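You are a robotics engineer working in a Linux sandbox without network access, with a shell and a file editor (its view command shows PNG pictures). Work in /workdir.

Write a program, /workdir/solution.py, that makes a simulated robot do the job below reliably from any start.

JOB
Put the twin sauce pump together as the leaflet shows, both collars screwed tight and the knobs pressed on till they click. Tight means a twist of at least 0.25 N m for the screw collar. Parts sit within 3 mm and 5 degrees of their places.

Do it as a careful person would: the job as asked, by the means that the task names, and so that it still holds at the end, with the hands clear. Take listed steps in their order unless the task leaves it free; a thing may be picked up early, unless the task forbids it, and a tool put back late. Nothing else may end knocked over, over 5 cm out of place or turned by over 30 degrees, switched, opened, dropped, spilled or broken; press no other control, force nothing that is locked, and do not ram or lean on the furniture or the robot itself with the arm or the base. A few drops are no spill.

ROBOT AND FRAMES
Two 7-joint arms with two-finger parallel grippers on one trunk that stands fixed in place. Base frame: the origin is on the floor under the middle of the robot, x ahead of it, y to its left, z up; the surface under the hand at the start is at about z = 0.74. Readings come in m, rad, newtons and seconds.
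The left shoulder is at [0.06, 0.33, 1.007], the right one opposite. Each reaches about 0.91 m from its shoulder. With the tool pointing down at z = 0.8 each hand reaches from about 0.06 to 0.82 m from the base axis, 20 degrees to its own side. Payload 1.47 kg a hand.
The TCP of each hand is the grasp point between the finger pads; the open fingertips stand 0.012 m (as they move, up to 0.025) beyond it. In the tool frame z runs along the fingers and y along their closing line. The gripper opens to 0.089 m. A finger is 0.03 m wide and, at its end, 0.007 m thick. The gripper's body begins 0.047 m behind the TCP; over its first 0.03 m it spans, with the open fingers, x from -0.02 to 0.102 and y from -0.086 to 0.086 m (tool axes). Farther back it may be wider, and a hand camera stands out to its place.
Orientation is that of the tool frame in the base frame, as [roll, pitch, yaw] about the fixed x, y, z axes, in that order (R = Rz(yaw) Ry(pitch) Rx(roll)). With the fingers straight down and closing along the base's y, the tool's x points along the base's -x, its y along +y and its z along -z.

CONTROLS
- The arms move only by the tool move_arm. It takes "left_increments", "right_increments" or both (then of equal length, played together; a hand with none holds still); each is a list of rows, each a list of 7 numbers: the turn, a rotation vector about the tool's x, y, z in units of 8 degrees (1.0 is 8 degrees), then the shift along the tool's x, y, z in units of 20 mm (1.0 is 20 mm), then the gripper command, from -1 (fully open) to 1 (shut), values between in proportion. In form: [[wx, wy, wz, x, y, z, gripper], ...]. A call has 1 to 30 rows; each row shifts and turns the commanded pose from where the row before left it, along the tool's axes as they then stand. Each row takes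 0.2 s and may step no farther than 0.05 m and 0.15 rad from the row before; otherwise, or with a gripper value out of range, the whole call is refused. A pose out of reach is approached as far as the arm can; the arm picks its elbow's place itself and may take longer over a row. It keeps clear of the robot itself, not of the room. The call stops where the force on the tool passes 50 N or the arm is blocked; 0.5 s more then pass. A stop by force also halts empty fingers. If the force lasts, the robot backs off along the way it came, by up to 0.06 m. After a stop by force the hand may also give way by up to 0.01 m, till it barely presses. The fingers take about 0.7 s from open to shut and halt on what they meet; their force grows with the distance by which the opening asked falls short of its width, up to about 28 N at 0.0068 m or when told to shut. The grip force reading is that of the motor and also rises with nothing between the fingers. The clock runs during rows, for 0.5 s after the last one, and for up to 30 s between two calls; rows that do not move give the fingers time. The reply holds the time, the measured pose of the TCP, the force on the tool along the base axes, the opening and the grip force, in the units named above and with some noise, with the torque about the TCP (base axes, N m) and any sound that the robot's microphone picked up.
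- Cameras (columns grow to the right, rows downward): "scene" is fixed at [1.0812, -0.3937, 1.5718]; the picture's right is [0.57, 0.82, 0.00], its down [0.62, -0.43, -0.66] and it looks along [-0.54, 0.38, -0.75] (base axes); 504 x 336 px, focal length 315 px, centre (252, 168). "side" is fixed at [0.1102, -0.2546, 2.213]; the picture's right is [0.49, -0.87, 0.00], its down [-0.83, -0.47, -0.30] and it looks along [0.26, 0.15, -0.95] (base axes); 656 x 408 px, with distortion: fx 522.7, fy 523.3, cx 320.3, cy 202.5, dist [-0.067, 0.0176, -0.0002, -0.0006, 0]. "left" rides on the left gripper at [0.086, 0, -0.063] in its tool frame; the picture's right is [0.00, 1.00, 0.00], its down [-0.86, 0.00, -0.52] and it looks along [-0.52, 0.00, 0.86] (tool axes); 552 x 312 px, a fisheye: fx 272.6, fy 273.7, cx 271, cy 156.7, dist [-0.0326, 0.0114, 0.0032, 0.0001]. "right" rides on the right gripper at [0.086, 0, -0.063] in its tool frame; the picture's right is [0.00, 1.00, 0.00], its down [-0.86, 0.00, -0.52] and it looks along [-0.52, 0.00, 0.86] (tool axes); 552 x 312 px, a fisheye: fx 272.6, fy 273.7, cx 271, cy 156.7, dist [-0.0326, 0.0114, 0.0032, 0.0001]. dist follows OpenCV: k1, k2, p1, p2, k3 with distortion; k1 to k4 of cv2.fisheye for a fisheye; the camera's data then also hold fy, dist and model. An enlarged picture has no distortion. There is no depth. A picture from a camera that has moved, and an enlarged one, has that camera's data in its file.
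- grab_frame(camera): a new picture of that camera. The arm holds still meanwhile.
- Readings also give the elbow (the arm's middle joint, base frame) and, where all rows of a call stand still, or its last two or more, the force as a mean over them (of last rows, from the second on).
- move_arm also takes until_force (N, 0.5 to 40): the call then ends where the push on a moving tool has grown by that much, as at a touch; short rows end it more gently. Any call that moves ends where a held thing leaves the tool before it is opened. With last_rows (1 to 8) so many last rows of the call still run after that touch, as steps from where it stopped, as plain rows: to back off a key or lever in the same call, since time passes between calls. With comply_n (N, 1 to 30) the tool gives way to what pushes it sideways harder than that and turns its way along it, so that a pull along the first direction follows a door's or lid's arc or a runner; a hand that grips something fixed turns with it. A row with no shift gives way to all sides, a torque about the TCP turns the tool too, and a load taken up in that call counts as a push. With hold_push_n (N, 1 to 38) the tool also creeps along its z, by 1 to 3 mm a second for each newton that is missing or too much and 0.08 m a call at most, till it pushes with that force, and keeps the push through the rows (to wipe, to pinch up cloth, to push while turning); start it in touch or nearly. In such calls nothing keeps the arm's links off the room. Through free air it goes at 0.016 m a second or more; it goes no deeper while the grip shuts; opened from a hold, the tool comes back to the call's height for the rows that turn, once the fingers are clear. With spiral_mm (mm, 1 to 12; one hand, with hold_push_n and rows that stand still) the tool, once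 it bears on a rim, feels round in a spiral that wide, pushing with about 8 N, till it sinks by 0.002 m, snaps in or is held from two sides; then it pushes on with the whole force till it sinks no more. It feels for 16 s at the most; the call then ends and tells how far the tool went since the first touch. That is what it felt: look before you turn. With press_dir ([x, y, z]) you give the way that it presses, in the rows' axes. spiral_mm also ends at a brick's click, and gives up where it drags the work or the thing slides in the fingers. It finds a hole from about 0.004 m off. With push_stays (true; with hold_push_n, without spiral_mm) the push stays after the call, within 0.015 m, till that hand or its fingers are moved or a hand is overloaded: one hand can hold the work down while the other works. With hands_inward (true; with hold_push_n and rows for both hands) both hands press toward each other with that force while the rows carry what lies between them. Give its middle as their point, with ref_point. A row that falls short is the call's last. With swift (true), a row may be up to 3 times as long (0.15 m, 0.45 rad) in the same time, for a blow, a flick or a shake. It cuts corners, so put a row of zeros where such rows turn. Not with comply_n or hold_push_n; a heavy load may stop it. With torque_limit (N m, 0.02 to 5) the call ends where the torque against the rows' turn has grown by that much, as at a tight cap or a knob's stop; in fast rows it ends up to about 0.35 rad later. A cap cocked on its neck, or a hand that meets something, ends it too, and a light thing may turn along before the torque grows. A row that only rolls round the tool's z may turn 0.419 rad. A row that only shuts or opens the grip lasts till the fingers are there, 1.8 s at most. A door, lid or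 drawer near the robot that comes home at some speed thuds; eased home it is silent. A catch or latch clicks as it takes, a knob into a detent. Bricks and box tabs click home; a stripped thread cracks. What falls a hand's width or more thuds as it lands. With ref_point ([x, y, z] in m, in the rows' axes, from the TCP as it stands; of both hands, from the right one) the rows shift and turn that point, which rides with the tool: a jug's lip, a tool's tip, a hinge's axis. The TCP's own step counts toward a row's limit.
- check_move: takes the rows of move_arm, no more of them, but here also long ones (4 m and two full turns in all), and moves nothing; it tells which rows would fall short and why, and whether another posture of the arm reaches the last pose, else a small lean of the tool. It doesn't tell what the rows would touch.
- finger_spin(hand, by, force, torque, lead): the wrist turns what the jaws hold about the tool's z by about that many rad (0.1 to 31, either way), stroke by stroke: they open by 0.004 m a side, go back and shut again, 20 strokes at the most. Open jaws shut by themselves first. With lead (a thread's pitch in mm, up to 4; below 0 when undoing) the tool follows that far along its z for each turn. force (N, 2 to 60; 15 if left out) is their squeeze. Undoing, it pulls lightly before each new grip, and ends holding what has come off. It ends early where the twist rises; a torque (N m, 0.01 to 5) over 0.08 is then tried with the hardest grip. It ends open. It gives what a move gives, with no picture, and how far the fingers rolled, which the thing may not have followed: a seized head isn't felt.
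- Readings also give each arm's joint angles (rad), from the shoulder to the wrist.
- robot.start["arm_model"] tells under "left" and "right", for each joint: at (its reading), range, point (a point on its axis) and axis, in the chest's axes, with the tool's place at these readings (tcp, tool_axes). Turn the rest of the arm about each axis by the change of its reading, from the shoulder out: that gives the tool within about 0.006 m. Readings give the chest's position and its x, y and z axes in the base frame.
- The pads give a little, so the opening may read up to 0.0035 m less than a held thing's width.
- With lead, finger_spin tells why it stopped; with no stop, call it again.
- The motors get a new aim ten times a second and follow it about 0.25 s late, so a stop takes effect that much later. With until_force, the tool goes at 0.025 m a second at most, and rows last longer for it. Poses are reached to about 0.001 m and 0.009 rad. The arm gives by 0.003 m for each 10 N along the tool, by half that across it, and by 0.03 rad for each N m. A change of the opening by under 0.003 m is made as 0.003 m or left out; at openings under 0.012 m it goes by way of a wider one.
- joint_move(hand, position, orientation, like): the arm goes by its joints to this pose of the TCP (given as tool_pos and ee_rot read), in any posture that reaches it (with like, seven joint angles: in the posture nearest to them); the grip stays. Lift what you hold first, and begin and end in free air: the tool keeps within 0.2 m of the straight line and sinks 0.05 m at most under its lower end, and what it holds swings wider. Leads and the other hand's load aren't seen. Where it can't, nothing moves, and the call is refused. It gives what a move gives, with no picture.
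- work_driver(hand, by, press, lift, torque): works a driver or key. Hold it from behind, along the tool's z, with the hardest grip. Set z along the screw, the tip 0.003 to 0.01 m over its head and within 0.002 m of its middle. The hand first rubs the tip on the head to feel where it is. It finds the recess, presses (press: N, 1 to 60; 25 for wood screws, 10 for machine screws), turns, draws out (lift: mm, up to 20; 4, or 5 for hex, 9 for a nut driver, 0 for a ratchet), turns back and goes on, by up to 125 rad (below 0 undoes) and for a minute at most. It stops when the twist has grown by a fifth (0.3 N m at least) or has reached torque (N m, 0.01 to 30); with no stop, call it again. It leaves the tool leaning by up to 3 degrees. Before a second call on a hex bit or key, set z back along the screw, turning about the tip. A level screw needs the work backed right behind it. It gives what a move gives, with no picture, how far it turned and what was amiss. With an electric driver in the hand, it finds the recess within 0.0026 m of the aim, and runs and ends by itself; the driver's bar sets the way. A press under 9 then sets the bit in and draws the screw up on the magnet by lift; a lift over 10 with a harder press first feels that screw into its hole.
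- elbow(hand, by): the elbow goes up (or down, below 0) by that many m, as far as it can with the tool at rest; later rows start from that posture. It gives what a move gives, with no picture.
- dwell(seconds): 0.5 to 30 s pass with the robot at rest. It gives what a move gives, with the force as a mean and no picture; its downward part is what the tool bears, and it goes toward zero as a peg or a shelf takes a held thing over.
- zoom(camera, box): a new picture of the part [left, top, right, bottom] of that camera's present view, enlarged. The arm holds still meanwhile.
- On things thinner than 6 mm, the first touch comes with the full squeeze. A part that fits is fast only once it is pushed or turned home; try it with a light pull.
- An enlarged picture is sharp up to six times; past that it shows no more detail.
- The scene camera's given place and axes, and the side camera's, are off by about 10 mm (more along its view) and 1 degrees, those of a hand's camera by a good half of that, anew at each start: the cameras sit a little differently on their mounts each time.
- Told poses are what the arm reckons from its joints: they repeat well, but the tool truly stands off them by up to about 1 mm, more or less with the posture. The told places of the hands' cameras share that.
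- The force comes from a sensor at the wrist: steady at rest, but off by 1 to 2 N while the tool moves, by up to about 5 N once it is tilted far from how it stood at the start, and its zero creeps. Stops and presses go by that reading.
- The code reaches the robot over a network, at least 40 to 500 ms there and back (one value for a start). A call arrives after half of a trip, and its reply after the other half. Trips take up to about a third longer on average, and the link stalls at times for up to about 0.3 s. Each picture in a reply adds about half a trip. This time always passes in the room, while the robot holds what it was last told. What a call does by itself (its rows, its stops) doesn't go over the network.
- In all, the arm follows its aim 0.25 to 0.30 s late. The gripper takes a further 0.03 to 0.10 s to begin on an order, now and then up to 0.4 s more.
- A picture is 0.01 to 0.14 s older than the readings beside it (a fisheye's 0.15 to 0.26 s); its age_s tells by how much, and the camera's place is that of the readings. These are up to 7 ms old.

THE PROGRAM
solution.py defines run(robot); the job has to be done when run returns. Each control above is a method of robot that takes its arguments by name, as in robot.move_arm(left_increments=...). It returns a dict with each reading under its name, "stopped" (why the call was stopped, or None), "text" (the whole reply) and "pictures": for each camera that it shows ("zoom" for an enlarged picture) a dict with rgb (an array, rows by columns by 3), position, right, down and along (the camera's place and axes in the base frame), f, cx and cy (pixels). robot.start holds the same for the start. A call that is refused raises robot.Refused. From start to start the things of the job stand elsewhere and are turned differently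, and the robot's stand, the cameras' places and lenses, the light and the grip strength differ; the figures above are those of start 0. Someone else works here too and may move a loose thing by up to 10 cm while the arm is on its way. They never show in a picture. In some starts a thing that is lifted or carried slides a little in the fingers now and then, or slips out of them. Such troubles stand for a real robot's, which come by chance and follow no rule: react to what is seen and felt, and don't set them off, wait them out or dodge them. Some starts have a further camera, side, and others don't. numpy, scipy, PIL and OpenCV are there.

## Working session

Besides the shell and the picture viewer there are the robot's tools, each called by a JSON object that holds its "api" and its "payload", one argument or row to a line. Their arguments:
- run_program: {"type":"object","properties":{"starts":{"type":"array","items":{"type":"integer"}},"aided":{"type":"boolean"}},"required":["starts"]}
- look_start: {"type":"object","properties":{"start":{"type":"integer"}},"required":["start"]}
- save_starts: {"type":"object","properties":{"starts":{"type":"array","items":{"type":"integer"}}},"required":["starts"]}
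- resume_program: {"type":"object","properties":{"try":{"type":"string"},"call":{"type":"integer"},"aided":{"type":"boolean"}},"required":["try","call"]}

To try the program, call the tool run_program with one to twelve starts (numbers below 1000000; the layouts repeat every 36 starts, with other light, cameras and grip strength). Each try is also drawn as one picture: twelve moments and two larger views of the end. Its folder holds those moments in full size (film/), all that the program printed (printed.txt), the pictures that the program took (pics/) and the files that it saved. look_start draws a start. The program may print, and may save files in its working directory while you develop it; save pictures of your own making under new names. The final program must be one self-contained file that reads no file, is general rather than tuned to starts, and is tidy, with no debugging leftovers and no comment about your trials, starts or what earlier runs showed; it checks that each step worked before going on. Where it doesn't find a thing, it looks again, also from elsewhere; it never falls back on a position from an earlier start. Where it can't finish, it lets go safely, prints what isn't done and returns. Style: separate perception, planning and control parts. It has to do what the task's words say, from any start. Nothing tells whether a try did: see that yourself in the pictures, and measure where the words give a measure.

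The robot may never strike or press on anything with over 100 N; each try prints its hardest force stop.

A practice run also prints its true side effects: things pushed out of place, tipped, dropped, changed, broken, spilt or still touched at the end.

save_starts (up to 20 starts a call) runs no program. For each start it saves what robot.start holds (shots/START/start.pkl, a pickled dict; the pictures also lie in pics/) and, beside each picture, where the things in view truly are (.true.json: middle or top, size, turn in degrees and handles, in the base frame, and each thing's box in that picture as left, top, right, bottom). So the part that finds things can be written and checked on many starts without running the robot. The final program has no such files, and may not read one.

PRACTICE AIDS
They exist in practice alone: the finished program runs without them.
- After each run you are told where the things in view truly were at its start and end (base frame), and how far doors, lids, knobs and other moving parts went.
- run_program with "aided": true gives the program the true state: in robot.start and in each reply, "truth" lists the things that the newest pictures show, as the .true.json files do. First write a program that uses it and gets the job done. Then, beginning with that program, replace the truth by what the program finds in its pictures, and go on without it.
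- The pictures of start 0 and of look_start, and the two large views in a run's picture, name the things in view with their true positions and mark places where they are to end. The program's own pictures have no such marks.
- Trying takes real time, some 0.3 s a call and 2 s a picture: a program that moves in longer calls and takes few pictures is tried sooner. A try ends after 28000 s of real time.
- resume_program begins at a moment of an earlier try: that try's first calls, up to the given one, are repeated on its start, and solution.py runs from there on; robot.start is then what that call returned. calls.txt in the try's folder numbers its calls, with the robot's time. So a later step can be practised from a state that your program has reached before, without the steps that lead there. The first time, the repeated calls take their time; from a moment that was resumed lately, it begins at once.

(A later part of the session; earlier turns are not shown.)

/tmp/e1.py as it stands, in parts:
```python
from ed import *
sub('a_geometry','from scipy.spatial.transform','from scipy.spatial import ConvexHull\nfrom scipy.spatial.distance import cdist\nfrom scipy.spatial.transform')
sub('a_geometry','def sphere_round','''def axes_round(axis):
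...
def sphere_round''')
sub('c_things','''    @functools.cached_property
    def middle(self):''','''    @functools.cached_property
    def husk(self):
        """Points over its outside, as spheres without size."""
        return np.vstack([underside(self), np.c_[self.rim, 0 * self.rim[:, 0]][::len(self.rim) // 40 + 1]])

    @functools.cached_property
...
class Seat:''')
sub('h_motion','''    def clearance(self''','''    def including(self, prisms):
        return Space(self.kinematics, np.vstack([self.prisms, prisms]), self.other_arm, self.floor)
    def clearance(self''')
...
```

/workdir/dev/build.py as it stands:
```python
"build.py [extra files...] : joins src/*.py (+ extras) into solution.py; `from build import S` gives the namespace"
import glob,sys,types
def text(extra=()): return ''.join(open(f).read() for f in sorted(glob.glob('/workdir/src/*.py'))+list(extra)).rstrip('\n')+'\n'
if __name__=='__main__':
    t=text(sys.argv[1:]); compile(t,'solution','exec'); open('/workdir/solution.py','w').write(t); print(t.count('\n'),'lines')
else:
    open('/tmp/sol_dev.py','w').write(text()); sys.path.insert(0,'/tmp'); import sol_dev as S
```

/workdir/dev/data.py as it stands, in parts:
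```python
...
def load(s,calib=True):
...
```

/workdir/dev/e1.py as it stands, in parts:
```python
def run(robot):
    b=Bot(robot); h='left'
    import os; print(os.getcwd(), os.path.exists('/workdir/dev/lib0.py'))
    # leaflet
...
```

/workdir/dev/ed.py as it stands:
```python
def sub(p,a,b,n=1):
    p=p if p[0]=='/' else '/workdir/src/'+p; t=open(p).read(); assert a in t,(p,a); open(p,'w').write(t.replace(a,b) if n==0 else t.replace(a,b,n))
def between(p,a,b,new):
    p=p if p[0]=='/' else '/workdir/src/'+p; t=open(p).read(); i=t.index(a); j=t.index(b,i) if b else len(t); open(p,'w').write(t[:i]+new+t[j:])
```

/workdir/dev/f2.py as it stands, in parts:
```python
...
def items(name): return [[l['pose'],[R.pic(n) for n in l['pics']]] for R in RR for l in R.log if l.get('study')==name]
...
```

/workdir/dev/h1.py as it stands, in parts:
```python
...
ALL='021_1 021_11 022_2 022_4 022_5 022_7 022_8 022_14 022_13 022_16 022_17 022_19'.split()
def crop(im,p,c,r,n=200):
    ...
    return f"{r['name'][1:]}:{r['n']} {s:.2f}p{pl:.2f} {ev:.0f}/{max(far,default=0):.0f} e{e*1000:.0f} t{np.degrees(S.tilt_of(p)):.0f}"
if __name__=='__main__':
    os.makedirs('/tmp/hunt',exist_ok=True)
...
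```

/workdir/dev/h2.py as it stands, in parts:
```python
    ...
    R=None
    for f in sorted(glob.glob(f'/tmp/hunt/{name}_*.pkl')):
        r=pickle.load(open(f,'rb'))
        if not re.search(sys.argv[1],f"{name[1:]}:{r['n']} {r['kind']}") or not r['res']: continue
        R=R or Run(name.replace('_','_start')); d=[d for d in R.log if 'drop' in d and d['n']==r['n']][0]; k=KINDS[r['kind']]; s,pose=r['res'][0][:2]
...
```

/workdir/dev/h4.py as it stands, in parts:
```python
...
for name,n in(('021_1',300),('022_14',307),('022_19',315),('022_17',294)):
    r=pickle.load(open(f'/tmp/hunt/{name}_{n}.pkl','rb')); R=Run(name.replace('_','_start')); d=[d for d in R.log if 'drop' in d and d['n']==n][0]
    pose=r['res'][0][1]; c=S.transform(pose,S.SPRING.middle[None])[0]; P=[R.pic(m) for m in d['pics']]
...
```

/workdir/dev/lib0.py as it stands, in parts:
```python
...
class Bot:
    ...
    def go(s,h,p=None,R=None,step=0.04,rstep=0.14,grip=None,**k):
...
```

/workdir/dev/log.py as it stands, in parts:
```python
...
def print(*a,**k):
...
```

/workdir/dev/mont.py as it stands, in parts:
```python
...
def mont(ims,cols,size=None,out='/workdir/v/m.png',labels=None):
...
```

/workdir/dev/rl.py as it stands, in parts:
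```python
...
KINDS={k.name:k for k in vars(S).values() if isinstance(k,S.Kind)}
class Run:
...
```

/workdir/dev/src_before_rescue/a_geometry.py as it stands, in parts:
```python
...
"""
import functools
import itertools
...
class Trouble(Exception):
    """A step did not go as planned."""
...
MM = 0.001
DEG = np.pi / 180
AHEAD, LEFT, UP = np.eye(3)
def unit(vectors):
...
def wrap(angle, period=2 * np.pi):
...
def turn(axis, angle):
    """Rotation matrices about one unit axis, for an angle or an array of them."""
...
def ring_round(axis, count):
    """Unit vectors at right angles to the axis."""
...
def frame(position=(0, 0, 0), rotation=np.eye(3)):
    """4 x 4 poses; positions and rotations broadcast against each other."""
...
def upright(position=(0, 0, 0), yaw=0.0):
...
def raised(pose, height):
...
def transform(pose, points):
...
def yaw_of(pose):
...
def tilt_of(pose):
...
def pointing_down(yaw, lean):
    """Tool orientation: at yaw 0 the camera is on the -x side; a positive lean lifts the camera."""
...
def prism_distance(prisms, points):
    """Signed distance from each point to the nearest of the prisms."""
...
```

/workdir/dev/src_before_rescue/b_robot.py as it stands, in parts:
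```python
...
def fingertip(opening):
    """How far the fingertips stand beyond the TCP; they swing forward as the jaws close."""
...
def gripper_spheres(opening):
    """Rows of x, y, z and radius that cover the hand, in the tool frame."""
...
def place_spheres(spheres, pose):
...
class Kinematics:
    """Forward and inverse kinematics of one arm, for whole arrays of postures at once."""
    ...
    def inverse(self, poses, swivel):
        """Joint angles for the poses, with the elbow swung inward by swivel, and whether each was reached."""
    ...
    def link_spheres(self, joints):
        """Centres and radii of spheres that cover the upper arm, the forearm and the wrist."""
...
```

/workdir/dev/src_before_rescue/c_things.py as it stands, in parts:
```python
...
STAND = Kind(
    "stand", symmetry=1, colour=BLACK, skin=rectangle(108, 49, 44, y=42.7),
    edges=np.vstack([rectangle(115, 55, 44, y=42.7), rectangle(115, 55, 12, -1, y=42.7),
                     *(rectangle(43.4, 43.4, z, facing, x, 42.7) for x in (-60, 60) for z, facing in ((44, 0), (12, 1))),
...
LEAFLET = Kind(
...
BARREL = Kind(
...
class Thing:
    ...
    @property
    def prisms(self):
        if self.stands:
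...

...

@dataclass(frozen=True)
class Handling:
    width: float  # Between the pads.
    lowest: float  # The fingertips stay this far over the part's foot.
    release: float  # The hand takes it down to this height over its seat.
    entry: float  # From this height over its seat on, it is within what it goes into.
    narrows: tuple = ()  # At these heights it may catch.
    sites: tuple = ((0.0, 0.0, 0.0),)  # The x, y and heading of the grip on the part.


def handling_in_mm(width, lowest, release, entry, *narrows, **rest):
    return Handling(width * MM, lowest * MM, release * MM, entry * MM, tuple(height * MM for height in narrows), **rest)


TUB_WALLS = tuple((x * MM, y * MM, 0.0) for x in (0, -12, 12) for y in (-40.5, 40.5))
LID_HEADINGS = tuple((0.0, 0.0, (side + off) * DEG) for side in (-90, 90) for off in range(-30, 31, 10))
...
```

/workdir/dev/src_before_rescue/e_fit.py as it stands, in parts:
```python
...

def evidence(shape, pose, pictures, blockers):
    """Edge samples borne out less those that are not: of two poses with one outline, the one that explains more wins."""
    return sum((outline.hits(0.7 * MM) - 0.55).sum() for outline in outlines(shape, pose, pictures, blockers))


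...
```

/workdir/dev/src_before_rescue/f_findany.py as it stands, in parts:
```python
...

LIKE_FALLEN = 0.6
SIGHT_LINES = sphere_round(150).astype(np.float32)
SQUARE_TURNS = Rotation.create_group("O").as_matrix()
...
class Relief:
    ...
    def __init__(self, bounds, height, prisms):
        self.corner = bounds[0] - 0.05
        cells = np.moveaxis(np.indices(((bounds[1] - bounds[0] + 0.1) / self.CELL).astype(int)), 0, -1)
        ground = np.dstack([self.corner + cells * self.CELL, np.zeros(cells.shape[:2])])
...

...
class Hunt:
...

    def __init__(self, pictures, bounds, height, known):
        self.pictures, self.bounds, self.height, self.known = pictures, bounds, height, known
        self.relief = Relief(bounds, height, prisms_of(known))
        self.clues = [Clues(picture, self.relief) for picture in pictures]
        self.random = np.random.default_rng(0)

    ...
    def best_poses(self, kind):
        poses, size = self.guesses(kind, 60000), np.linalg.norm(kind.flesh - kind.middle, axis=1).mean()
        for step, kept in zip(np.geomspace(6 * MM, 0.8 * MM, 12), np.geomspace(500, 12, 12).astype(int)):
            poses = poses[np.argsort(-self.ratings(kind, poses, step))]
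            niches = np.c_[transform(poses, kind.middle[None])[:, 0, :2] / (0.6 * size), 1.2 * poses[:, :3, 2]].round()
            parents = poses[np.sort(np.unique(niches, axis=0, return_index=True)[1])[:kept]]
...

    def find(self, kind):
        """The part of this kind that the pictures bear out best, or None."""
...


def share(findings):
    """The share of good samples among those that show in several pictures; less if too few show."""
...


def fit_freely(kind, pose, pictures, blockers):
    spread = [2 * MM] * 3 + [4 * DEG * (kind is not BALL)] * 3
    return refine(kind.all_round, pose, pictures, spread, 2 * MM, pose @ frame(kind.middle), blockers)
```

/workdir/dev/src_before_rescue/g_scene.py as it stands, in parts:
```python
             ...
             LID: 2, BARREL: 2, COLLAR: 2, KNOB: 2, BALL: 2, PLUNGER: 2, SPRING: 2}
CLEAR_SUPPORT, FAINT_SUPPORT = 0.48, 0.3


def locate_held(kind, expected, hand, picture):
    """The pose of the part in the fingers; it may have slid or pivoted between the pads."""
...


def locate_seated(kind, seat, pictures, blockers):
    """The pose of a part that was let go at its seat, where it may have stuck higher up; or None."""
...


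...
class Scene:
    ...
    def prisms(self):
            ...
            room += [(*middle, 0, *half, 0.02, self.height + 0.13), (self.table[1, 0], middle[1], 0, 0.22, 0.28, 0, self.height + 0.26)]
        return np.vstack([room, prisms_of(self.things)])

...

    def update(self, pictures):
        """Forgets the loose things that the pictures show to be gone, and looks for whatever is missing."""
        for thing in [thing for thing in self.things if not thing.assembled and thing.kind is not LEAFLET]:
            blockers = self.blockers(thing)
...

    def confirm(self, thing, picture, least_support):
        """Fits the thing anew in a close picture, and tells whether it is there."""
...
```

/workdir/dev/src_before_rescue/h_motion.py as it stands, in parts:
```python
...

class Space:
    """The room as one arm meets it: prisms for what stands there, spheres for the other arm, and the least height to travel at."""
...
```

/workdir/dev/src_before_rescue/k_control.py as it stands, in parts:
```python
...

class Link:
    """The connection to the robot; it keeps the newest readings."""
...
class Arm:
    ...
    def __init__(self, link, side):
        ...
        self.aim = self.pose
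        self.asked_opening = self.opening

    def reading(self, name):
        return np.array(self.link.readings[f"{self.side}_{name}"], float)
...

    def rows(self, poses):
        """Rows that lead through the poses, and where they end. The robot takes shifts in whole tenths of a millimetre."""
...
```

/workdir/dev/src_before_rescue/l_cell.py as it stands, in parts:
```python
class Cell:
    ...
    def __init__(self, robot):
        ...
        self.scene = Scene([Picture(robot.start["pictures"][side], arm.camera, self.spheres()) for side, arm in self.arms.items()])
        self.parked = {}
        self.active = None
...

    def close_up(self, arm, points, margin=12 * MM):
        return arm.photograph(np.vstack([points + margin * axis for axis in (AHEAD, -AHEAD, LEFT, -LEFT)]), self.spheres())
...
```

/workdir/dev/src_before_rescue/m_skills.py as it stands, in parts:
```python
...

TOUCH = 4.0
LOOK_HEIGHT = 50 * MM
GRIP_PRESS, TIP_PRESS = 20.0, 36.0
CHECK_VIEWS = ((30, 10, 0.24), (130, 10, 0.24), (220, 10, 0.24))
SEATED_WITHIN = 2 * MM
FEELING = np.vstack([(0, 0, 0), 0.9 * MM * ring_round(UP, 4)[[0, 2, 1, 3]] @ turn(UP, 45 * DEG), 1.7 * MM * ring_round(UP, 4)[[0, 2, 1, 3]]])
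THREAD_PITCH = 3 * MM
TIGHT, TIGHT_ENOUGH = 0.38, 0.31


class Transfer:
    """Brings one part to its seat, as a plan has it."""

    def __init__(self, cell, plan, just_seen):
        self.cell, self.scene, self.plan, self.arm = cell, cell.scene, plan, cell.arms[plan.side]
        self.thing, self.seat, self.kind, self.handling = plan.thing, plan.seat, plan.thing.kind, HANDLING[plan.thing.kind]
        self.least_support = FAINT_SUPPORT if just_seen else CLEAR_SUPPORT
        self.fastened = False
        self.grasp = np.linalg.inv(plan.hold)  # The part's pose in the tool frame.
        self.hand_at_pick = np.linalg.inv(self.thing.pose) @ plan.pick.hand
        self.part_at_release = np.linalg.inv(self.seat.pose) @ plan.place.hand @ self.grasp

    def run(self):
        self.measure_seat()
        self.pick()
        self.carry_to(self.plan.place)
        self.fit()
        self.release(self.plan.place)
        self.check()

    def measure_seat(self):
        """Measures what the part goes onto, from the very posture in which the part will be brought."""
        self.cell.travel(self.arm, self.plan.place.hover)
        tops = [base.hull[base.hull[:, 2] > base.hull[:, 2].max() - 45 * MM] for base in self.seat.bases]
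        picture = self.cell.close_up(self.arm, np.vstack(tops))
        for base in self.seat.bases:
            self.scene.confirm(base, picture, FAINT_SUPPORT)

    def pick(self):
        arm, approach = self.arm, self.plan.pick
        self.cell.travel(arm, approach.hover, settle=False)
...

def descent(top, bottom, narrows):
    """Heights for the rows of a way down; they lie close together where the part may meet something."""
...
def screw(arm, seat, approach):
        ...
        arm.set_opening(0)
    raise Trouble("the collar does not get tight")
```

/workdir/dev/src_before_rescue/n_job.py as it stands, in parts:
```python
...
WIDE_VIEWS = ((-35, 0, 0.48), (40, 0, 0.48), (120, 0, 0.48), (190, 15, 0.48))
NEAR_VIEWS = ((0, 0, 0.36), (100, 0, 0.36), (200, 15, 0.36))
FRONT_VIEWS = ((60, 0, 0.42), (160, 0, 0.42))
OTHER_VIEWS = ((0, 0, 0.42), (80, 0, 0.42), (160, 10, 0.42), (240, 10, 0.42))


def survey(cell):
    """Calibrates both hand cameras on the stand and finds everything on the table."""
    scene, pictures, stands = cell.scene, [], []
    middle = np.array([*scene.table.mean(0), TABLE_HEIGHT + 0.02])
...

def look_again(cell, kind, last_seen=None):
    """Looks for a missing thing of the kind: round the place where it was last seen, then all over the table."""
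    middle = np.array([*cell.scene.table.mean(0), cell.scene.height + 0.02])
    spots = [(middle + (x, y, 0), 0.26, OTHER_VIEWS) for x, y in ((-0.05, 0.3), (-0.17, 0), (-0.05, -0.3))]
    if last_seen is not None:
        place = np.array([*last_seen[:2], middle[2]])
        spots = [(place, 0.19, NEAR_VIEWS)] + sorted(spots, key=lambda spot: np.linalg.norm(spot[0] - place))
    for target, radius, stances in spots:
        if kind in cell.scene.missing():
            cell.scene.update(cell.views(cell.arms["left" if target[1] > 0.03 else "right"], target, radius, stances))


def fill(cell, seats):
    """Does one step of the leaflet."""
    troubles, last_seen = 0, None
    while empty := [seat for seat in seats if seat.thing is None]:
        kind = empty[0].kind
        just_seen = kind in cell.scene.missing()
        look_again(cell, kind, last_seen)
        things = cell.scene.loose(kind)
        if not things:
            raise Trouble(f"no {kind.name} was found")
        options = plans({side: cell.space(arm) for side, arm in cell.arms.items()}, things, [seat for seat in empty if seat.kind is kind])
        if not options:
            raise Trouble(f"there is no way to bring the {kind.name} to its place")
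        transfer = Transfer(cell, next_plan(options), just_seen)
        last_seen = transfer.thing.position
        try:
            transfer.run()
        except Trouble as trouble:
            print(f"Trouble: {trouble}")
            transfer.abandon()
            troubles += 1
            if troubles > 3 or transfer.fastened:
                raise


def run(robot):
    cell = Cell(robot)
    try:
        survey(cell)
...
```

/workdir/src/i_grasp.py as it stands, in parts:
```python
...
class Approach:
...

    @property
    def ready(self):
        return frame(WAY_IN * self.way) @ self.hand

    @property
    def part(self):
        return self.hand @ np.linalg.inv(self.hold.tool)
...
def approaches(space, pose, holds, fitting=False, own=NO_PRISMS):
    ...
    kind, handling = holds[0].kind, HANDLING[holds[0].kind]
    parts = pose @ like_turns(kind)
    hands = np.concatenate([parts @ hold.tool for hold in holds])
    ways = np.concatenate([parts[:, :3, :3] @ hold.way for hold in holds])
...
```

```bash
cd /workdir/dev; sed -i "s#'/workdir/src/'+p;#'/workdir/src/'+p.replace('.py','')+'.py';#" ed.py; python3 - <<'EOF'
import sys; sys.path.insert(0,'/workdir/dev'); exec(open('/tmp/e1.py').read())
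sub('a_geometry','import functools','import contextlib\nimport functools')
sub('i_grasp','''    parts = pose @ like_turns(kind)
''','''    levelled = pose if kind.symmetry else pose @ upright(yaw=np.arctan2(pose[2, 1], pose[2, 0]))
    parts = levelled @ like_turns(kind)
''')
between('h_motion','class Space:','    def clearance(self','''@dataclass(frozen=True)
class Space:
    """The room as one arm meets it."""
    kinematics: Kinematics
    prisms: np.ndarray
    other_arm: np.ndarray  # Spheres.
    floor: float  # The least height to travel at.

    def widened(self, margin):
        return replace(self, prisms=self.prisms + (0, 0, 0, 0, 0, margin, 0))

    def including(self, prisms):
        return replace(self, prisms=np.vstack([self.prisms, prisms]))

''')
sub('c_things','''    @property
    def stands(self):''','''    @property
    def middle(self):
        return transform(self.pose, self.kind.middle[None])[0]

    @property
    def stands(self):''')
sub('c_things','''    @functools.cached_property
    def flesh(self):''','''    @functools.cached_property
    def radius(self):
        return np.linalg.norm(self.rim - self.middle, axis=1).max()

    @functools.cached_property
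    def flesh(self):''')
# perception
between('f_findany','    def find(self, kind):','def share(','''    def fits(self, kind):
        """Poses in which a part of the kind may well lie there."""
        poses = np.array([fit_freely(kind, pose, self.pictures, self.blockers) for pose in self.best_poses(kind)]).reshape(-1, 4, 4)
        return list(poses[self.plausibility(kind, transform(poses, kind.flesh).astype(np.float32)) > 0.5]) if len(poses) else []


''')
sub('f_findany','''    def __init__(self, pictures, bounds, height, known):
        self.pictures, self.bounds, self.height, self.known = pictures, bounds, height, known
        self.relief = Relief(bounds, height, prisms_of(known))
''','''    def __init__(self, pictures, bounds, height, blockers):
        self.pictures, self.bounds, self.height, self.blockers = pictures, bounds, height, blockers
        self.relief = Relief(bounds, height, blockers)
''')
sub('f_findany','''        self.corner = bounds[0] - 0.05
        cells = np.moveaxis(np.indices(((bounds[1] - bounds[0] + 0.1)''','''        self.corner = bounds[0] - 0.1
        cells = np.moveaxis(np.indices(((bounds[1] - bounds[0] + 0.2)''')
sub('f_findany','''        poses, size = self.guesses(kind, 60000), np.linalg.norm(kind.flesh - kind.middle, axis=1).mean()
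''','''        poses, size = self.guesses(kind, 60000), np.linalg.norm(kind.flesh - kind.middle, axis=1).mean()
        if not len(poses):
            return poses
''')
sub('f_findany','LIKE_FALLEN = 0.6\n','')
sub('f_findany','''2 * MM, pose @ frame(kind.middle), blockers)
''','''2 * MM, pose @ frame(kind.middle), blockers)


def fit_steady(kind, pose, pictures, blockers):
    """Fits the part as lying on the steady side that is nearest to facing down."""
    sides = kind.steady_sides @ pose[:3, :3].T if kind is not BALL else -UP[None]
    down, middle = sides[sides[:, 2].argmin()], frame(Thing(kind, pose).middle)
    tipped = turn(unit(np.cross(down, -UP)), np.arccos(np.clip(-down[2], -1, 1)))
    pose = middle @ frame(rotation=tipped @ pose[:3, :3]) @ frame(-kind.middle)
    return refine(kind.all_round, pose, pictures, (2 * MM, 2 * MM, 2 * MM, 0, 0, 4 * DEG * (kind is not BALL)), 2 * MM, middle, blockers)
''')
sub('g_scene','CLEAR_SUPPORT, FAINT_SUPPORT = 0.48, 0.3','CLEAR_SUPPORT, FAINT_SUPPORT = 0.48, 0.3\nSTEADY_BONUS = 0.04  # Added to the share of its edges that a steady pose is borne out by.')
between('g_scene','def locate_held','def locate_seated','''def locate_held(shape, expected, pads, picture):
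    """The pose of the part in the fingers; it may have slid or pivoted between the pads."""
    slid = search(shape, expected, [picture], (8 * MM, 0, 12 * MM, 0, 12 * DEG, 0), 1 * MM, about=pads)
    spread = (1.5 * MM, 0.5 * MM, 1.5 * MM, 0.4 * DEG, 2 * DEG, 0.4 * DEG)
    fits = [refine(shape, pose, [picture], spread, about=pads) for pose in (expected, slid)]
    ratings = [support(shape, pose, [picture]) for pose in fits]
    return fits[int(ratings[1] > ratings[0] + 0.08)]


''')
sub('g_scene','def prisms(self):','def prisms(self, without=None):')
sub('g_scene','return np.vstack([room, prisms_of(self.things)])','return np.vstack([room, self.blockers(without)])')
sub('g_scene','''    def update(self, pictures):''','''    def free_spots(self, radius, near):
        """Places on the table with that much room round them, the nearest first."""
        spots = np.array(list(itertools.product(*(np.arange(low + radius, high - radius, 0.04) for low, high in self.table.T), [self.height])))
        spots = spots[prism_distance(prisms_of(self.things), spots) > radius]
        return spots[np.argsort(np.linalg.norm(spots - near, axis=1))]

    def update(self, pictures):''')
sub('g_scene','''and looks for whatever is missing."""
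        for thing in [thing for thing in self.things if not thing.assembled and thing.kind is not LEAFLET]:''','''and looks whether what is missing stands anywhere."""
        for thing in [thing for thing in self.things if thing.stands and not thing.assembled and thing.kind is not LEAFLET]:''')
between('g_scene','    def confirm(self',None,'''    def glimpses(self, kind, pictures):
        """What may be a part of the kind, lying anyhow; the likeliest first."""
        blockers, found = prisms_of(self.things), []
        poses = Hunt(pictures, self.table, self.height, blockers).fits(kind)
        for pose in sorted(poses, key=lambda pose: -evidence(kind.all_round, pose, pictures, blockers)):
            thing = Thing(kind, pose)
            if (support(kind.all_round, pose, pictures, blockers, 0.8 * MM) > FAINT_SUPPORT
                    and all(np.linalg.norm(thing.middle - other.middle) > kind.radius for other in found)):
                found.append(thing)
        return found

    def recognise(self, thing, pictures):
        """Finds how a part truly lies, from close pictures; forgets it if it is not there."""
        kind, blockers = thing.kind, self.blockers(thing)
        bounds = thing.middle[:2] + np.array([[-1], [1]]) * (kind.radius + 15 * MM)
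        poses = [fit_freely(kind, thing.pose, pictures, blockers), *Hunt(pictures, bounds, self.height, blockers).fits(kind)]
        rated = [(evidence(kind.all_round, pose, pictures, blockers), pose) for pose in poses]
        for _, pose in sorted(rated, key=lambda pair: -pair[0])[:4]:
            steady = fit_steady(kind, pose, pictures, blockers)
            rated.append((evidence(kind.all_round, steady, pictures, blockers, STEADY_BONUS), steady))
        thing.pose = max(rated, key=lambda pair: pair[0])[1]
        if kind is SPRING and thing.pose[2, 2] < 0:
            thing.pose = thing.pose @ frame(2 * kind.middle, turn(AHEAD, np.pi))
        if support(kind.all_round, thing.pose, pictures, blockers, 0.8 * MM) < CLEAR_SUPPORT:
            self.things.remove(thing)

    def confirm(self, thing, picture, least_support):
        """Fits the thing anew in a close picture, and tells whether it is there."""
        blockers, fits = self.blockers(thing), [thing.pose]
        if thing.stands:
            fits = [settle(thing.kind, thing.pose, [picture], blockers, extent * MM) for extent in ((3,) if thing.assembled else (2, 6))]
        if not thing.assembled:
            spread = (1 * MM, 1 * MM, 0.7 * MM, 0, 0, 0 if thing.stands else 1.5 * DEG)
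            fits = [refine(thing.shape, pose, [picture], spread, 2 * MM, frame(thing.middle), blockers) for pose in fits]
        ratings = [support(thing.shape, pose, [picture], blockers, 0.8 * MM) for pose in fits]
        if max(ratings) > least_support:
            thing.pose = fits[np.argmax(ratings)]
        return max(ratings) > least_support


''')
sub('e_fit','def evidence(shape, pose, pictures, blockers):','def evidence(shape, pose, pictures, blockers, bonus=0.0):')
sub('e_fit','(outline.hits(0.7 * MM) - 0.55)','(outline.hits(0.7 * MM) + bonus - 0.55)')
# control
sub('k_control','''        self.asked_opening = self.opening
''','''        self.asked_opening = self.opening
        self.load = NO_LOAD  # Points over the part that it holds, in the tool frame.
''')
sub('k_control','class Link:','NO_LOAD = np.zeros((0, 4))\n\n\nclass Link:')
sub('k_control','''    def rows(self''','''    def hand_spheres(self):
        return np.vstack([gripper_spheres(self.opening), self.load])

    def bulk(self):
        """Spheres that cover the arm and what it holds."""
        return np.vstack([self.spheres(), place_spheres(self.load + (0, 0, 0, 12 * MM), self.pose)])

    def rows(self''')
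between('l_cell','        self.parked = {}','    def close_up','''        self.parked = {}  # The spheres of each arm where it waits.
        self.at_work = set()

    def other(self, arm):
        return self.arms["right" if arm.side == "left" else "left"]

    def nearer_arm(self, point):
        return self.arms["left" if point[1] > 0.03 else "right"]

    def spheres(self):
        return np.vstack([arm.spheres() for arm in self.arms.values()])

    def space(self, arm, without=None):
        other = self.other(arm)
        return Space(arm.kinematics, self.scene.prisms(without), self.parked.get(other, other.spheres()), self.scene.ceiling())

    def spaces(self, without):
        return {side: self.space(arm, without) for side, arm in self.arms.items()}

    def travel(self, arm, joints, settle=True, alone=True):
        """Takes the arm through free air to a posture; if alone, once the other arm is out of its way."""
        if alone and self.other(arm) in self.at_work:
            self.park(self.other(arm))
        route = replace(self.space(arm), other_arm=self.other(arm).bulk()).route(arm.joints, joints, arm.hand_spheres())
        if route is None:
            raise Trouble("there is no free route for the arm")
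        self.at_work.add(arm)
        for posture in route:
            expect_free(arm.swing(posture))
        if settle:
            arm.rest()

    def park(self, arm):
        outward = arm.kinematics.outward
        poses = frame((0.30, 0.27 if outward > 0 else -0.36, 1.18), pointing_down(outward * np.array([90, 120, 150]) * DEG, 0))
        joints, cost = self.space(arm).postures(poses[:, None])
        self.travel(arm, joints[cost.argmin(), 0], settle=False, alone=False)
        self.parked[arm] = arm.spheres()
        self.at_work.remove(arm)

''')
between('m_skills','TOUCH = 4.0','def descent','''TOUCH = 4.0
GRIP_PRESS, TIP_PRESS = 20.0, 36.0
CHECK_VIEWS = ((30, 10, 0.24), (130, 10, 0.24), (220, 10, 0.24))
SEATED_WITHIN = 2 * MM
FEELING = np.vstack([(0, 0, 0), 0.9 * MM * ring_round(UP, 4)[[0, 2, 1, 3]] @ turn(UP, 45 * DEG), 1.7 * MM * ring_round(UP, 4)[[0, 2, 1, 3]]])
THREAD_PITCH = 3 * MM
TIGHT, TIGHT_ENOUGH = 0.38, 0.31


class Carrier:
    """One arm's dealings with one part: it takes it, carries it and lets it go."""

    def __init__(self, cell, leg):
        self.cell, self.arm, self.pick, self.place = cell, cell.arms[leg.side], leg.pick, leg.place
        self.hold, self.kind = leg.pick.hold, leg.pick.hold.kind
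        self.grasp = np.linalg.inv(self.hold.tool)  # The part's pose in the tool frame.

    @property
    def part(self):
        return Thing(self.kind, self.arm.pose @ self.grasp)

    def holds(self):
        return self.arm.asked_opening == 0 and abs(self.arm.opening - self.hold.width) < min(3.5 * MM, 0.6 * self.hold.width)

    def expect_held(self):
        if not self.holds():
            raise Trouble(f"the fingers do not hold the {self.kind.name}")

    def take_up(self, thing, least_support):
        """Takes the thing from where it lies, after a last look at it."""
        arm, scene, planned = self.arm, self.cell.scene, thing.pose
        self.cell.travel(arm, self.pick.hover, settle=False)
        arm.set_opening(self.pick.opening)
        expect_free(arm.move(self.pick.ready, 0.015))
        there = scene.confirm(thing, self.cell.close_up(arm, thing.hull), least_support)
        scene.things.remove(thing)
        if not there:
            raise Trouble(f"the {self.kind.name} is not where it was")
        self.pick = self.pick.moved(thing.pose @ np.linalg.inv(planned))
        self.grip()
        expect_free(arm.move(raised(self.pick.hand, self.pick.lift), 0.012))
        self.expect_held()

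    def take_over(self, giver):
        """Takes the part that the other hand holds out."""
        giver.measure_grasp()
        self.pick = self.pick.moved(giver.part.pose @ np.linalg.inv(giver.place.part))
        self.cell.travel(self.arm, self.pick.hover, settle=False, alone=False)
        self.arm.set_opening(self.pick.opening)
        giver.expect_held()
        self.grip()

    def grip(self):
        """Goes in and shuts the fingers; comes out again if that fails."""
        try:
            expect_free(self.arm.move(self.pick.ready, 0.015))
            expect_free(self.arm.move(self.pick.hand, until_force=TOUCH))
            self.arm.set_opening(0)
            self.expect_held()
        except Trouble:
            self.let_go(self.pick, WAY_IN)
            raise
        self.arm.load = place_spheres(self.kind.husk, self.grasp)

    def measure_grasp(self):
        self.expect_held()
        part, hand = self.part, self.arm.pose
        shape = self.kind.standing if self.hold in fitting_holds(self.kind) else self.kind.all_round
        pads = hand @ frame((0, 0, fingertip(self.hold.width) - 6 * MM))
        self.grasp = np.linalg.inv(hand) @ locate_held(shape, part.pose, pads, self.cell.close_up(self.arm, part.hull))

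    def let_go(self, approach, distance=0.06):
        self.arm.set_opening(approach.opening)
        self.arm.load = NO_LOAD
        expect_free(self.arm.move(frame(distance * approach.way) @ self.arm.aim, 0.012))

    def rise(self):
        """Takes the hand straight up until it is clear to travel."""
        arm, lifts = self.arm, np.arange(0, 0.24, 0.01)
        clear = self.cell.space(arm).hover_clearance(raised(arm.aim, lifts), arm.hand_spheres()) > TRAVEL_MARGIN
        if not clear[0]:
            expect_free(arm.move(raised(arm.aim, lifts[clear.argmax() if clear.any() else -1]), 0.015))

    def set_down(self):
        """Puts the part back or, if it was handed over, on a free spot. If it cannot get there, it is lowered where it is."""
        arm, scene, approach = self.arm, self.cell.scene, self.pick
        foot, way = scene.height, UP
        with contextlib.suppress(Trouble):
            self.rise()
            if not approach.lift:
                spots = scene.free_spots(self.kind.radius + 0.02, arm.pose[:3, 3])[:25]
                approach = way_to_set_down(self.cell.space(arm), self.hold, spots) or approach
            self.cell.travel(arm, approach.hover)
            self.measure_grasp()
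            if approach.lift:
                hand = approach.part @ np.linalg.inv(self.grasp)
                expect_free(arm.move(raised(hand, arm.aim[2, 3] - hand[2, 3])))
                foot, way = transform(approach.part, self.kind.rim)[:, 2].min(), approach.way
        if self.holds():
            height = transform(self.part.pose, self.kind.rim)[:, 2].min() - foot
            arm.follow(raised(arm.aim, descent(height, -2.5 * MM, [0]) - height), until_force=TOUCH)
            self.let_go(replace(approach, way=way))

    def withdraw(self):
        """Leaves the hand open and clear of everything."""
        if self.arm.asked_opening == 0:
            self.arm.set_opening(self.pick.opening)
        self.arm.load = NO_LOAD
        self.rise()


class Transfer:
    """Brings one part to its seat, as a plan has it."""

    def __init__(self, cell, plan):
        self.cell, self.scene, self.thing, self.seat, self.kind = cell, cell.scene, plan.thing, plan.seat, plan.thing.kind
        self.carriers = [Carrier(cell, leg) for leg in plan.legs]
        self.carrier, self.fitter = self.carriers[0], self.carriers[-1]
        self.arm, self.place = self.fitter.arm, self.fitter.place
        self.part_at_release = np.linalg.inv(self.seat.pose) @ self.place.part
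        self.fastened = self.checked = False

    def run(self, least_support):
        self.measure_seat()
        self.carrier.take_up(self.thing, least_support)
        if self.carrier is not self.fitter:
            self.hand_over()
        self.cell.travel(self.arm, self.place.hover)
        self.fit()
        self.fitter.let_go(self.place)
        self.check()

    def measure_seat(self):
        """Measures what the part goes onto, from the very posture in which the part will be brought."""
        self.cell.travel(self.arm, self.place.hover)
        tops = [base.hull[base.hull[:, 2] > base.hull[:, 2].max() - 45 * MM] for base in self.seat.bases]
        picture = self.cell.close_up(self.arm, np.vstack(tops))
        for base in self.seat.bases:
            self.scene.confirm(base, picture, FAINT_SUPPORT)

    def hand_over(self):
        giver = self.carrier
        self.cell.travel(giver.arm, giver.place.hover)
        self.fitter.take_over(giver)
        self.carrier = self.fitter
        giver.let_go(giver.place, STAND_OFF)
        self.cell.park(giver.arm)
        self.fitter.expect_held()

    def fit(self):
        """Lowers the part into its seat and makes it fast there."""
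        goal = self.seat.pose @ self.part_at_release
        sway = (self.seat.bases[-1].position - self.seat.bases[0].position) * (1, 1, 0)
        for _ in range(3):
            self.fitter.measure_grasp()
            if self.insert(goal, sway):
                break
            self.arm.move(raised(goal @ np.linalg.inv(self.fitter.grasp), self.place.lift), 0.012)
        else:
            raise Trouble(f"the {self.kind.name} does not go home")
        self.fastened = self.kind in FASTENINGS
        if self.fastened:
            FASTENINGS[self.kind](self.arm, self.seat.pose, self.place)

    def insert(self, goal, sway):
        """Lowers the part to the goal, feeling round for the way wherever it catches. Tells whether it got there."""
        arm, handling, grasp = self.arm, HANDLING[self.kind], self.fitter.grasp
        narrows = np.array(handling.narrows) - handling.release
        hand = goal @ np.linalg.inv(grasp)
        height = max(handling.entry - handling.release, 0) + 4 * MM
        bottom = -2.5 * MM if np.isclose(narrows, 0).any() else 0.0
        arm.move(raised(hand, arm.aim[2, 3] - hand[2, 3]))
        expect_free(arm.move(frame(sway) @ raised(hand, height), until_force=TOUCH))
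        lag = 0.7 * ((arm.aim - arm.pose) @ grasp)[:3, 3] * (1, 1, 0)
        for aside in FEELING @ goal[:3, :3].T:
            heights = descent(height, bottom, narrows)[:, None]
            path = frame(heights * UP + np.clip(heights / 0.05, 0, 1) * sway + lag + aside) @ hand
            if aside.any():
                arm.follow([raised(arm.aim, 3 * MM), path[0]])
            arm.follow(path, until_force=TOUCH)
            self.fitter.expect_held()
            height = arm.pose[2, 3] - hand[2, 3]
            if height < SEATED_WITHIN:
                return True
            height += 3 * MM
        return False

    def check(self):
        """Looks whether the part sits as it should, and notes where it is."""
        thing, seat, self.checked = self.thing, self.seat, True
        thing.pose, thing.assembled = seat.pose, True
        self.scene.things.append(thing)
        try:
            pose = self.look_into_barrel() if self.kind in (BALL, SPRING) else self.look_at_seat()
        finally:
            self.scene.things.remove(thing)
        if not sits(self.kind, pose, seat.pose):
            raise Trouble(f"the {self.kind.name} does not sit in its place")
        thing.pose, seat.thing = upright((*pose[:2, 3], seat.pose[2, 3]), yaw_of(pose)), thing
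        self.scene.things.append(thing)

    def look_at_seat(self):
        blockers, hull = self.scene.blockers(self.thing), self.thing.hull
        pose = locate_seated(self.kind, self.seat.pose, [self.cell.close_up(self.arm, hull)], blockers)
        self.fitter.rise()
        if not sits(self.kind, pose, self.seat.pose):
            pictures = self.cell.views(self.arm, hull.mean(0), 0.6 * np.ptp(hull, axis=0).max() + 0.01, CHECK_VIEWS)
            pose = locate_seated(self.kind, self.seat.pose, pictures, blockers)
        return pose

    def look_into_barrel(self):
        barrel = self.seat.base.thing
        mouth = barrel.position + BARREL.prisms[0][6] * UP
        self.fitter.rise()
        joints = self.cell.space(self.arm).overhead(mouth, self.arm.joints)
        if joints is None:
            raise Trouble("the camera cannot get over the barrel")
        self.cell.travel(self.arm, joints)
        return self.seat.pose if lies_in_barrel(self.kind, barrel, self.cell.close_up(self.arm, mouth[None], 22 * MM)) else None

    def abandon(self):
        """After a trouble: frees the hand, and looks whether the part fell into its seat. Gives the place where it was last."""
        if self.carrier.holds() and not self.fastened:
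            self.carrier.set_down()
        last_seen = self.carrier.part.middle
        self.carrier.withdraw()
        over_seat = np.linalg.norm((last_seen - self.seat.pose[:3, 3])[:2]) < 0.05 and self.thing not in self.scene.things
        if over_seat and self.carrier is self.fitter and not self.checked and self.kind not in FASTENINGS:
            with contextlib.suppress(Trouble):
                self.check()
        return last_seen


def sits(kind, pose, seat):
    return (pose is not None and np.linalg.norm((pose - seat)[:3, 3]) < 3.5 * MM and tilt_of(pose) < 3.5 * DEG
            and (not kind.symmetry or abs(wrap(yaw_of(pose) - yaw_of(seat))) < 4 * DEG))


''')
sub('m_skills','''    raise Trouble("the collar does not get tight")
''','''    raise Trouble("the collar does not get tight")


FASTENINGS = {COLLAR: screw, KNOB: snap}
''')
sub('n_job','OTHER_VIEWS =','CLOSE_STANCES = ((0, -5), (85, -5), (170, 0), (255, 0))\nOTHER_VIEWS =')
sub('n_job','NEAR_VIEWS = ((0, 0, 0.36), (100, 0, 0.36), (200, 15, 0.36))','NEAR_VIEWS = ((0, 0, 0.36), (80, 0, 0.36), (160, 10, 0.36), (240, 10, 0.36))')
between('n_job','def look_again',None,'''def look_again(cell, kind, last_seen=None):
    """Looks for a missing thing of the kind: round the place where it was last seen, then all over the table."""
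    scene = cell.scene
    middle = np.array([*scene.table.mean(0), scene.height + 0.02])
    spots = [(middle + (x, y, 0), 0.26, OTHER_VIEWS) for x, y in ((-0.05, 0.3), (-0.17, 0), (-0.05, -0.3))]
    if last_seen is not None:
        place = np.array([*last_seen[:2], scene.height + 0.04])
        spots = [(place, 0.18, NEAR_VIEWS)] + sorted(spots, key=lambda spot: np.linalg.norm(spot[0] - place))
    for target, radius, stances in spots:
        if kind not in scene.missing():
            return
        pictures, known = cell.views(cell.nearer_arm(target), target, radius, stances), scene.all(kind)
        scene.update(pictures)
        for thing in scene.all(kind):
            if thing not in known and kind.bodies:
                examine(cell, thing)
        for thing in scene.glimpses(kind, pictures)[:2] if kind in scene.missing() and kind.bodies else ():
            if kind in scene.missing():
                scene.things.append(thing)
                examine(cell, thing)


def examine(cell, thing):
    """Looks closely, from several sides, whether a part is there and how it lies."""
    radius = thing.kind.radius + 0.015
    stances = [(yaw, lean, max(0.24, 2.6 * radius)) for yaw, lean in CLOSE_STANCES]
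    cell.scene.recognise(thing, cell.views(cell.nearer_arm(thing.middle), thing.middle, radius, stances))


def fill(cell, seats):
    """Does one step of the leaflet. A part that has fallen or was moved is found again and taken from where it is."""
    scene, troubles, last_seen = cell.scene, 0, None
    while empty := [seat for seat in seats if seat.thing is None]:
        kind = empty[0].kind
        least_support = FAINT_SUPPORT if kind in scene.missing() else CLEAR_SUPPORT
        look_again(cell, kind, last_seen)
        things, empty = scene.loose(kind), [seat for seat in empty if seat.kind is kind]
        if not things:
            raise Trouble(f"no {kind.name} was found")
        astray = [thing for thing in things if not thing.stands or thing.position[2] > scene.height + 0.03]
        plan = make_plan(cell.spaces, astray[:1] or things, empty)
        if plan is None:
            raise Trouble(f"there is no way to bring the {kind.name} to its place")
        transfer = Transfer(cell, plan)
        try:
            transfer.run(least_support)
        except Trouble as trouble:
            print(f"Trouble: {trouble}")
            last_seen, troubles = transfer.abandon(), troubles + 1
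            if troubles > MOST_TROUBLES or transfer.fastened:
                raise


def run(robot):
    cell, steps = Cell(robot), leaflet_steps(None)
    try:
        survey(cell)
        steps = leaflet_steps(cell.scene.all(STAND)[0])
        for seats in steps:
            fill(cell, seats)
    except Trouble as trouble:
        print(f"Giving up: {trouble}")
    for arm in list(cell.at_work):
        with contextlib.suppress(Trouble):
            cell.park(arm)
    left_over = [seat.kind.name for seats in steps for seat in seats if seat.thing is None]
    print(f"Not done, still to be fitted: {', '.join(left_over)}" if left_over else "The pump is put together.")
''')
sub('n_job','\n\ndef survey','MOST_TROUBLES = 8  # In one step.\n\n\ndef survey')
EOF
python3 build.py; sed -n 1,16p ../src/n_job.py
```

```text
2325 lines
# ======================================================================================
# The job
# ======================================================================================

# Yaw, lean and distance of the hand camera.
OVERVIEWS = ((200, 10, 0.5), (100, 0, 0.5), (20, 0, 0.5))
STAND_VIEWS = ((200, 10, 0.42), (270, 0, 0.30), (170, 25, 0.26), (90, -10, 0.26), (20, 0, 0.32))
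WIDE_VIEWS = ((-35, 0, 0.48), (40, 0, 0.48), (120, 0, 0.48), (190, 15, 0.48))
NEAR_VIEWS = ((0, 0, 0.36), (80, 0, 0.36), (160, 10, 0.36), (240, 10, 0.36))
FRONT_VIEWS = ((60, 0, 0.42), (160, 0, 0.42))
CLOSE_STANCES = ((0, -5), (85, -5), (170, 0), (255, 0))
OTHER_VIEWS = ((0, 0, 0.42), (80, 0, 0.42), (160, 10, 0.42), (240, 10, 0.42))
MOST_TROUBLES = 8  # In one step.


def survey(cell):
```

```bash
cd /workdir/dev; export OMP_NUM_THREADS=1 OPENBLAS_NUM_THREADS=1; python3 - <<'EOF'
from ed import *
sub('g_scene','''        if support(kind.all_round, thing.pose, pictures, blockers, 0.8 * MM) < CLEAR_SUPPORT:
            self.things.remove(thing)
''','''        if support(kind.all_round, thing.pose, pictures, blockers, 0.8 * MM) < CLEAR_SUPPORT:
            self.things.remove(thing)
        elif thing.foot < self.height + 2 * MM:
            thing.pose = raised(thing.pose, self.height - thing.foot)
''')
sub('c_things','''    @property
    def stands(self):''','''    @property
    def foot(self):
        """The height of its lowest point."""
        return transform(self.pose, self.kind.rim)[:, 2].min()

    @property
    def stands(self):''')
sub('m_skills',"transform(approach.part, self.kind.rim)[:, 2].min(), approach.way","Thing(self.kind, approach.part).foot, approach.way")
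sub('m_skills',"transform(self.part.pose, self.kind.rim)[:, 2].min() - foot","self.part.foot - foot")
EOF
cat > p1.py <<'EOF'
"offline rescue planning on the cached hunts"
from h1 import *
import types,functools
def parked(K,o):
    P=S.frame((.30,.27 if o>0 else -.36,1.18),S.pointing_down(o*np.array([120])*S.DEG,0)); q,ok=K.inverse(P,0.); q=q[0]
    return np.vstack([np.column_stack(K.link_spheres(q)),S.place_spheres(S.gripper_spheres(.089),P[0])])
class Seat:
    def __init__(s,k,p): s.kind,s.pose=k,p
def setup(R,r):
    d=[d for d in R.log if 'drop' in d and d['n']==r['n']][0]; k=KINDS[r['kind']]; pose=r['res'][0][1]
    sc=object.__new__(S.Scene); sc.table,sc.height=d['table'],d['height']; sc.things=[S.Thing(KINDS[a],b,c) for a,b,c in d['known']]
    th=S.Thing(k,pose); st=S.Thing(k,S.fit_steady(k,pose,[],S.NO_PRISMS))
    if st.foot<sc.height+.003 and st.pose[:3,2]@pose[:3,2]>.93: th.pose=S.raised(st.pose,sc.height-st.foot)
    if k is S.SPRING and th.pose[2,2]<0: th.pose=th.pose@S.frame(2*k.middle,S.turn(S.AHEAD,np.pi))
    sc.things.append(th); K={h:S.Kinematics(R.start,h) for h in('left','right')}; other={'left':parked(K['right'],-1),'right':parked(K['left'],1)}
    return th,Seat(k,d['seat']),lambda without:{h:S.Space(K[h],sc.prisms(without),other[h],sc.ceiling()) for h in K}
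def job(name):
    R=None; out=[]
    for f in sorted(glob.glob(f'/tmp/hunt/{name}_*.pkl')):
        r=pickle.load(open(f,'rb'))
        if not r['res'] or r['res'][0][0]<.7 or r['res'][0][3]<5 or not re.search(sys.argv[1],f"{name[1:]}:{r['n']} {r['kind']}"): continue
        R=R or Run(name.replace('_','_start')); th,seat,sp=setup(R,r)
        if th.stands and th.foot<.742: continue
        t=time.time(); p=S.make_plan(sp,[th],[seat]); t=time.time()-t
        x=f"{name[1:]}:{r['n']} t{np.degrees(S.tilt_of(th.pose)):.0f}"+(f"z{(th.foot-.74)*1000:.0f}" if th.foot>.743 else '')
        if p is None:
            n=[len(S.approaches(s,th.pose,S.pinches(th.kind),own=th.prisms)) for s in sp(th).values()]; m=[len(S.ways_to_fit(s,seat)) for s in sp(th).values()]
            x+=f' NONE{n}{m}'.replace(', ',',')
        else: x+=f" {'DR'[len(p.legs)-1]}{p.cost:.1f}"
        out.append((r['kind'],x,t))
    return out
if __name__=='__main__':
    with Pool(2) as pool: O=sum(pool.map(job,ALL,1),[])
    for kind in KINDS:
        L=[o for o in O if o[0]==kind]
        if L: print(kind,'%.0f/%.0fs'%(np.mean([o[2] for o in L]),max(o[2] for o in L)),' | '.join(o[1] for o in L))
EOF
python3 -c "
from build import S; import time
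for k in S.PINCHES:
    t=time.time(); print(k.name,len(S.pinches(k)),round(time.time()-t,1),len(k.husk),len(k.steady_sides),end=' | ')"; time python3 p1.py "."
```

```text
drip tray 562 2.3 79 20 | red tub 234 0.4 80 32 | brown tub 234 0.4 80 32 | lid 960 3.1 81 31 | barrel 172 0.1 41 64 | ball 216 0.1 32 92 | spring 216 0.1 33 48 | plunger 293 0.5 43 41 | collar 216 0.1 44 124 | knob 216 0.1 36 78 | drip tray 1/3s 22_2:100 t8 D0.8 | 22_4:99 t163 R3.1 | 22_5:99 t19 D1.4
red tub 1/1s 22_2:123 t90 D1.9 | 22_4:121 t90 D1.7 | 22_7:120 t115z15 R2.7 | 22_8:121 t0z43 D0.0
brown tub 1/2s 22_2:147 t115z30 R1.1 | 22_7:144 t90 R0.4 | 22_8:145 t43z19 D1.9
lid 2/4s 21_1:126 t151 NONE[0,0][83,64] | 21_1:152 t180 R1.0 | 22_5:195 t0z39 D0.0 | 22_7:168 t155 R1.3 | 22_7:192 t24 D0.3 | 22_14:187 t180 R1.9
barrel 2/5s 21_1:176 t28z23 D0.8 | 21_11:249 t87 R0.8 | 22_2:218 t87 R0.6 | 22_2:242 t87 R0.6 | 22_5:221 t87 R0.6 | 22_7:216 t87 R0.3 | 22_7:239 t86 R0.4 | 22_8:216 t87 R0.7 | 22_8:242 t87 R0.4 | 22_14:211 t91z20 NONE[0,0][4,4] | 22_13:215 t91z16 R0.4
ball 1/2s 21_1:224 t0z32 D0.3 | 21_1:249 t0z34 D0.1 | 21_11:271 t0z34 D0.1 | 22_4:269 t0z20 D0.1 | 22_5:270 t0z32 D0.3 | 22_7:286 t0z16 D0.1 | 22_8:290 t0z29 D0.1 | 22_14:258 t0z33 D0.1 | 22_16:248 t0z19 NONE[0,0][7,7] | 22_17:248 t0z17 D0.1 | 22_17:271 t0z17 NONE[0,0][4,7] | 22_19:245 t0z137 D0.3 | 22_19:268 t0z20 D0.1
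spring 1/2s 21_1:300 t90 NONE[4,6][7,7] | 21_11:337 t1z110 D0.0 | 22_2:340 t1z96 D0.1 | 22_7:310 t71z22 NONE[0,0][7,6] | 22_7:333 t58z43 D0.4 | 22_14:307 t90 R1.5 | 22_13:312 t0z135 D0.1 | 22_19:315 t90 R1.5
plunger 2/5s 21_11:362 t94 R0.9 | 21_11:386 t94z109 R1.2 | 22_2:364 t90z5 R2.1 | 22_5:356 t0z43 D0.1 | 22_7:357 t94 R0.9 | 22_14:353 t48 R1.3 | 22_14:377 t94 R0.9 | 22_13:384 t94 R1.2 | 22_16:358 t94 R0.6 | 22_17:363 t94 NONE[0,0][4,7] | 22_19:338 t0z109 D0.3 | 22_19:363 t94 NONE[0,0][2,6]
collar 2/3s 21_1:360 t180 R0.5 | 22_4:396 t180 R0.9 | 22_7:425 t144 R0.3 | 22_13:433 t28 D1.6 | 22_16:406 t112z46 NONE[0,0][7,7] | 22_19:410 t20 D1.4
knob 2/5s 21_1:405 t23 D0.3 | 22_4:441 t60 NONE[0,0][7,6] | 22_5:453 t90 R2.1 | 22_7:449 t180 R1.3 | 22_7:473 t180 R1.3 | 22_8:451 t180 R1.3 | 22_8:475 t180 R1.3 | 22_14:430 t180 NONE[0,0][6,6] | 22_13:462 t139 NONE[0,0][4,7] | 22_16:430 t180 R1.3 | 22_16:453 t0z138 D0.0 | 22_17:435 t180 R1.3 | 22_19:434 t90 R1.4
real	1m24.027s
user	2m30.371s
sys	0m1.007s
```

```bash
cd /workdir/dev; export OMP_NUM_THREADS=1 OPENBLAS_NUM_THREADS=1; cat > h5.py <<'EOF'
from p1 import *
ims=[];L=[]
for x in sys.argv[1].split():
    name,n=x.split(':'); name='0'+name; n=int(n)
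    r=pickle.load(open(f'/tmp/hunt/{name}_{n}.pkl','rb')); R=Run(name.replace('_','_start')); d=[d for d in R.log if 'drop' in d and d['n']==n][0]
    th,seat,sp=setup(R,r); P=[R.pic(m) for m in d['pics']]; P.sort(key=lambda p:-S.unit(p.eye-th.middle)[2]); p=P[0]
    ims.append(crop(np.clip(p.rgb,0,255).astype(np.uint8),p,th.middle,max(.08,th.kind.radius*1.5),230)); L.append(f"{x} {np.round(th.middle[:2],2).tolist()}")
mont(ims,5,(230,230),labels=L)
EOF
python3 h5.py "21_1:126 22_14:211 21_1:300 22_7:310 22_17:363 22_19:363 22_16:406 22_4:441 22_14:430 22_13:462"
```

```text
(no output)
```

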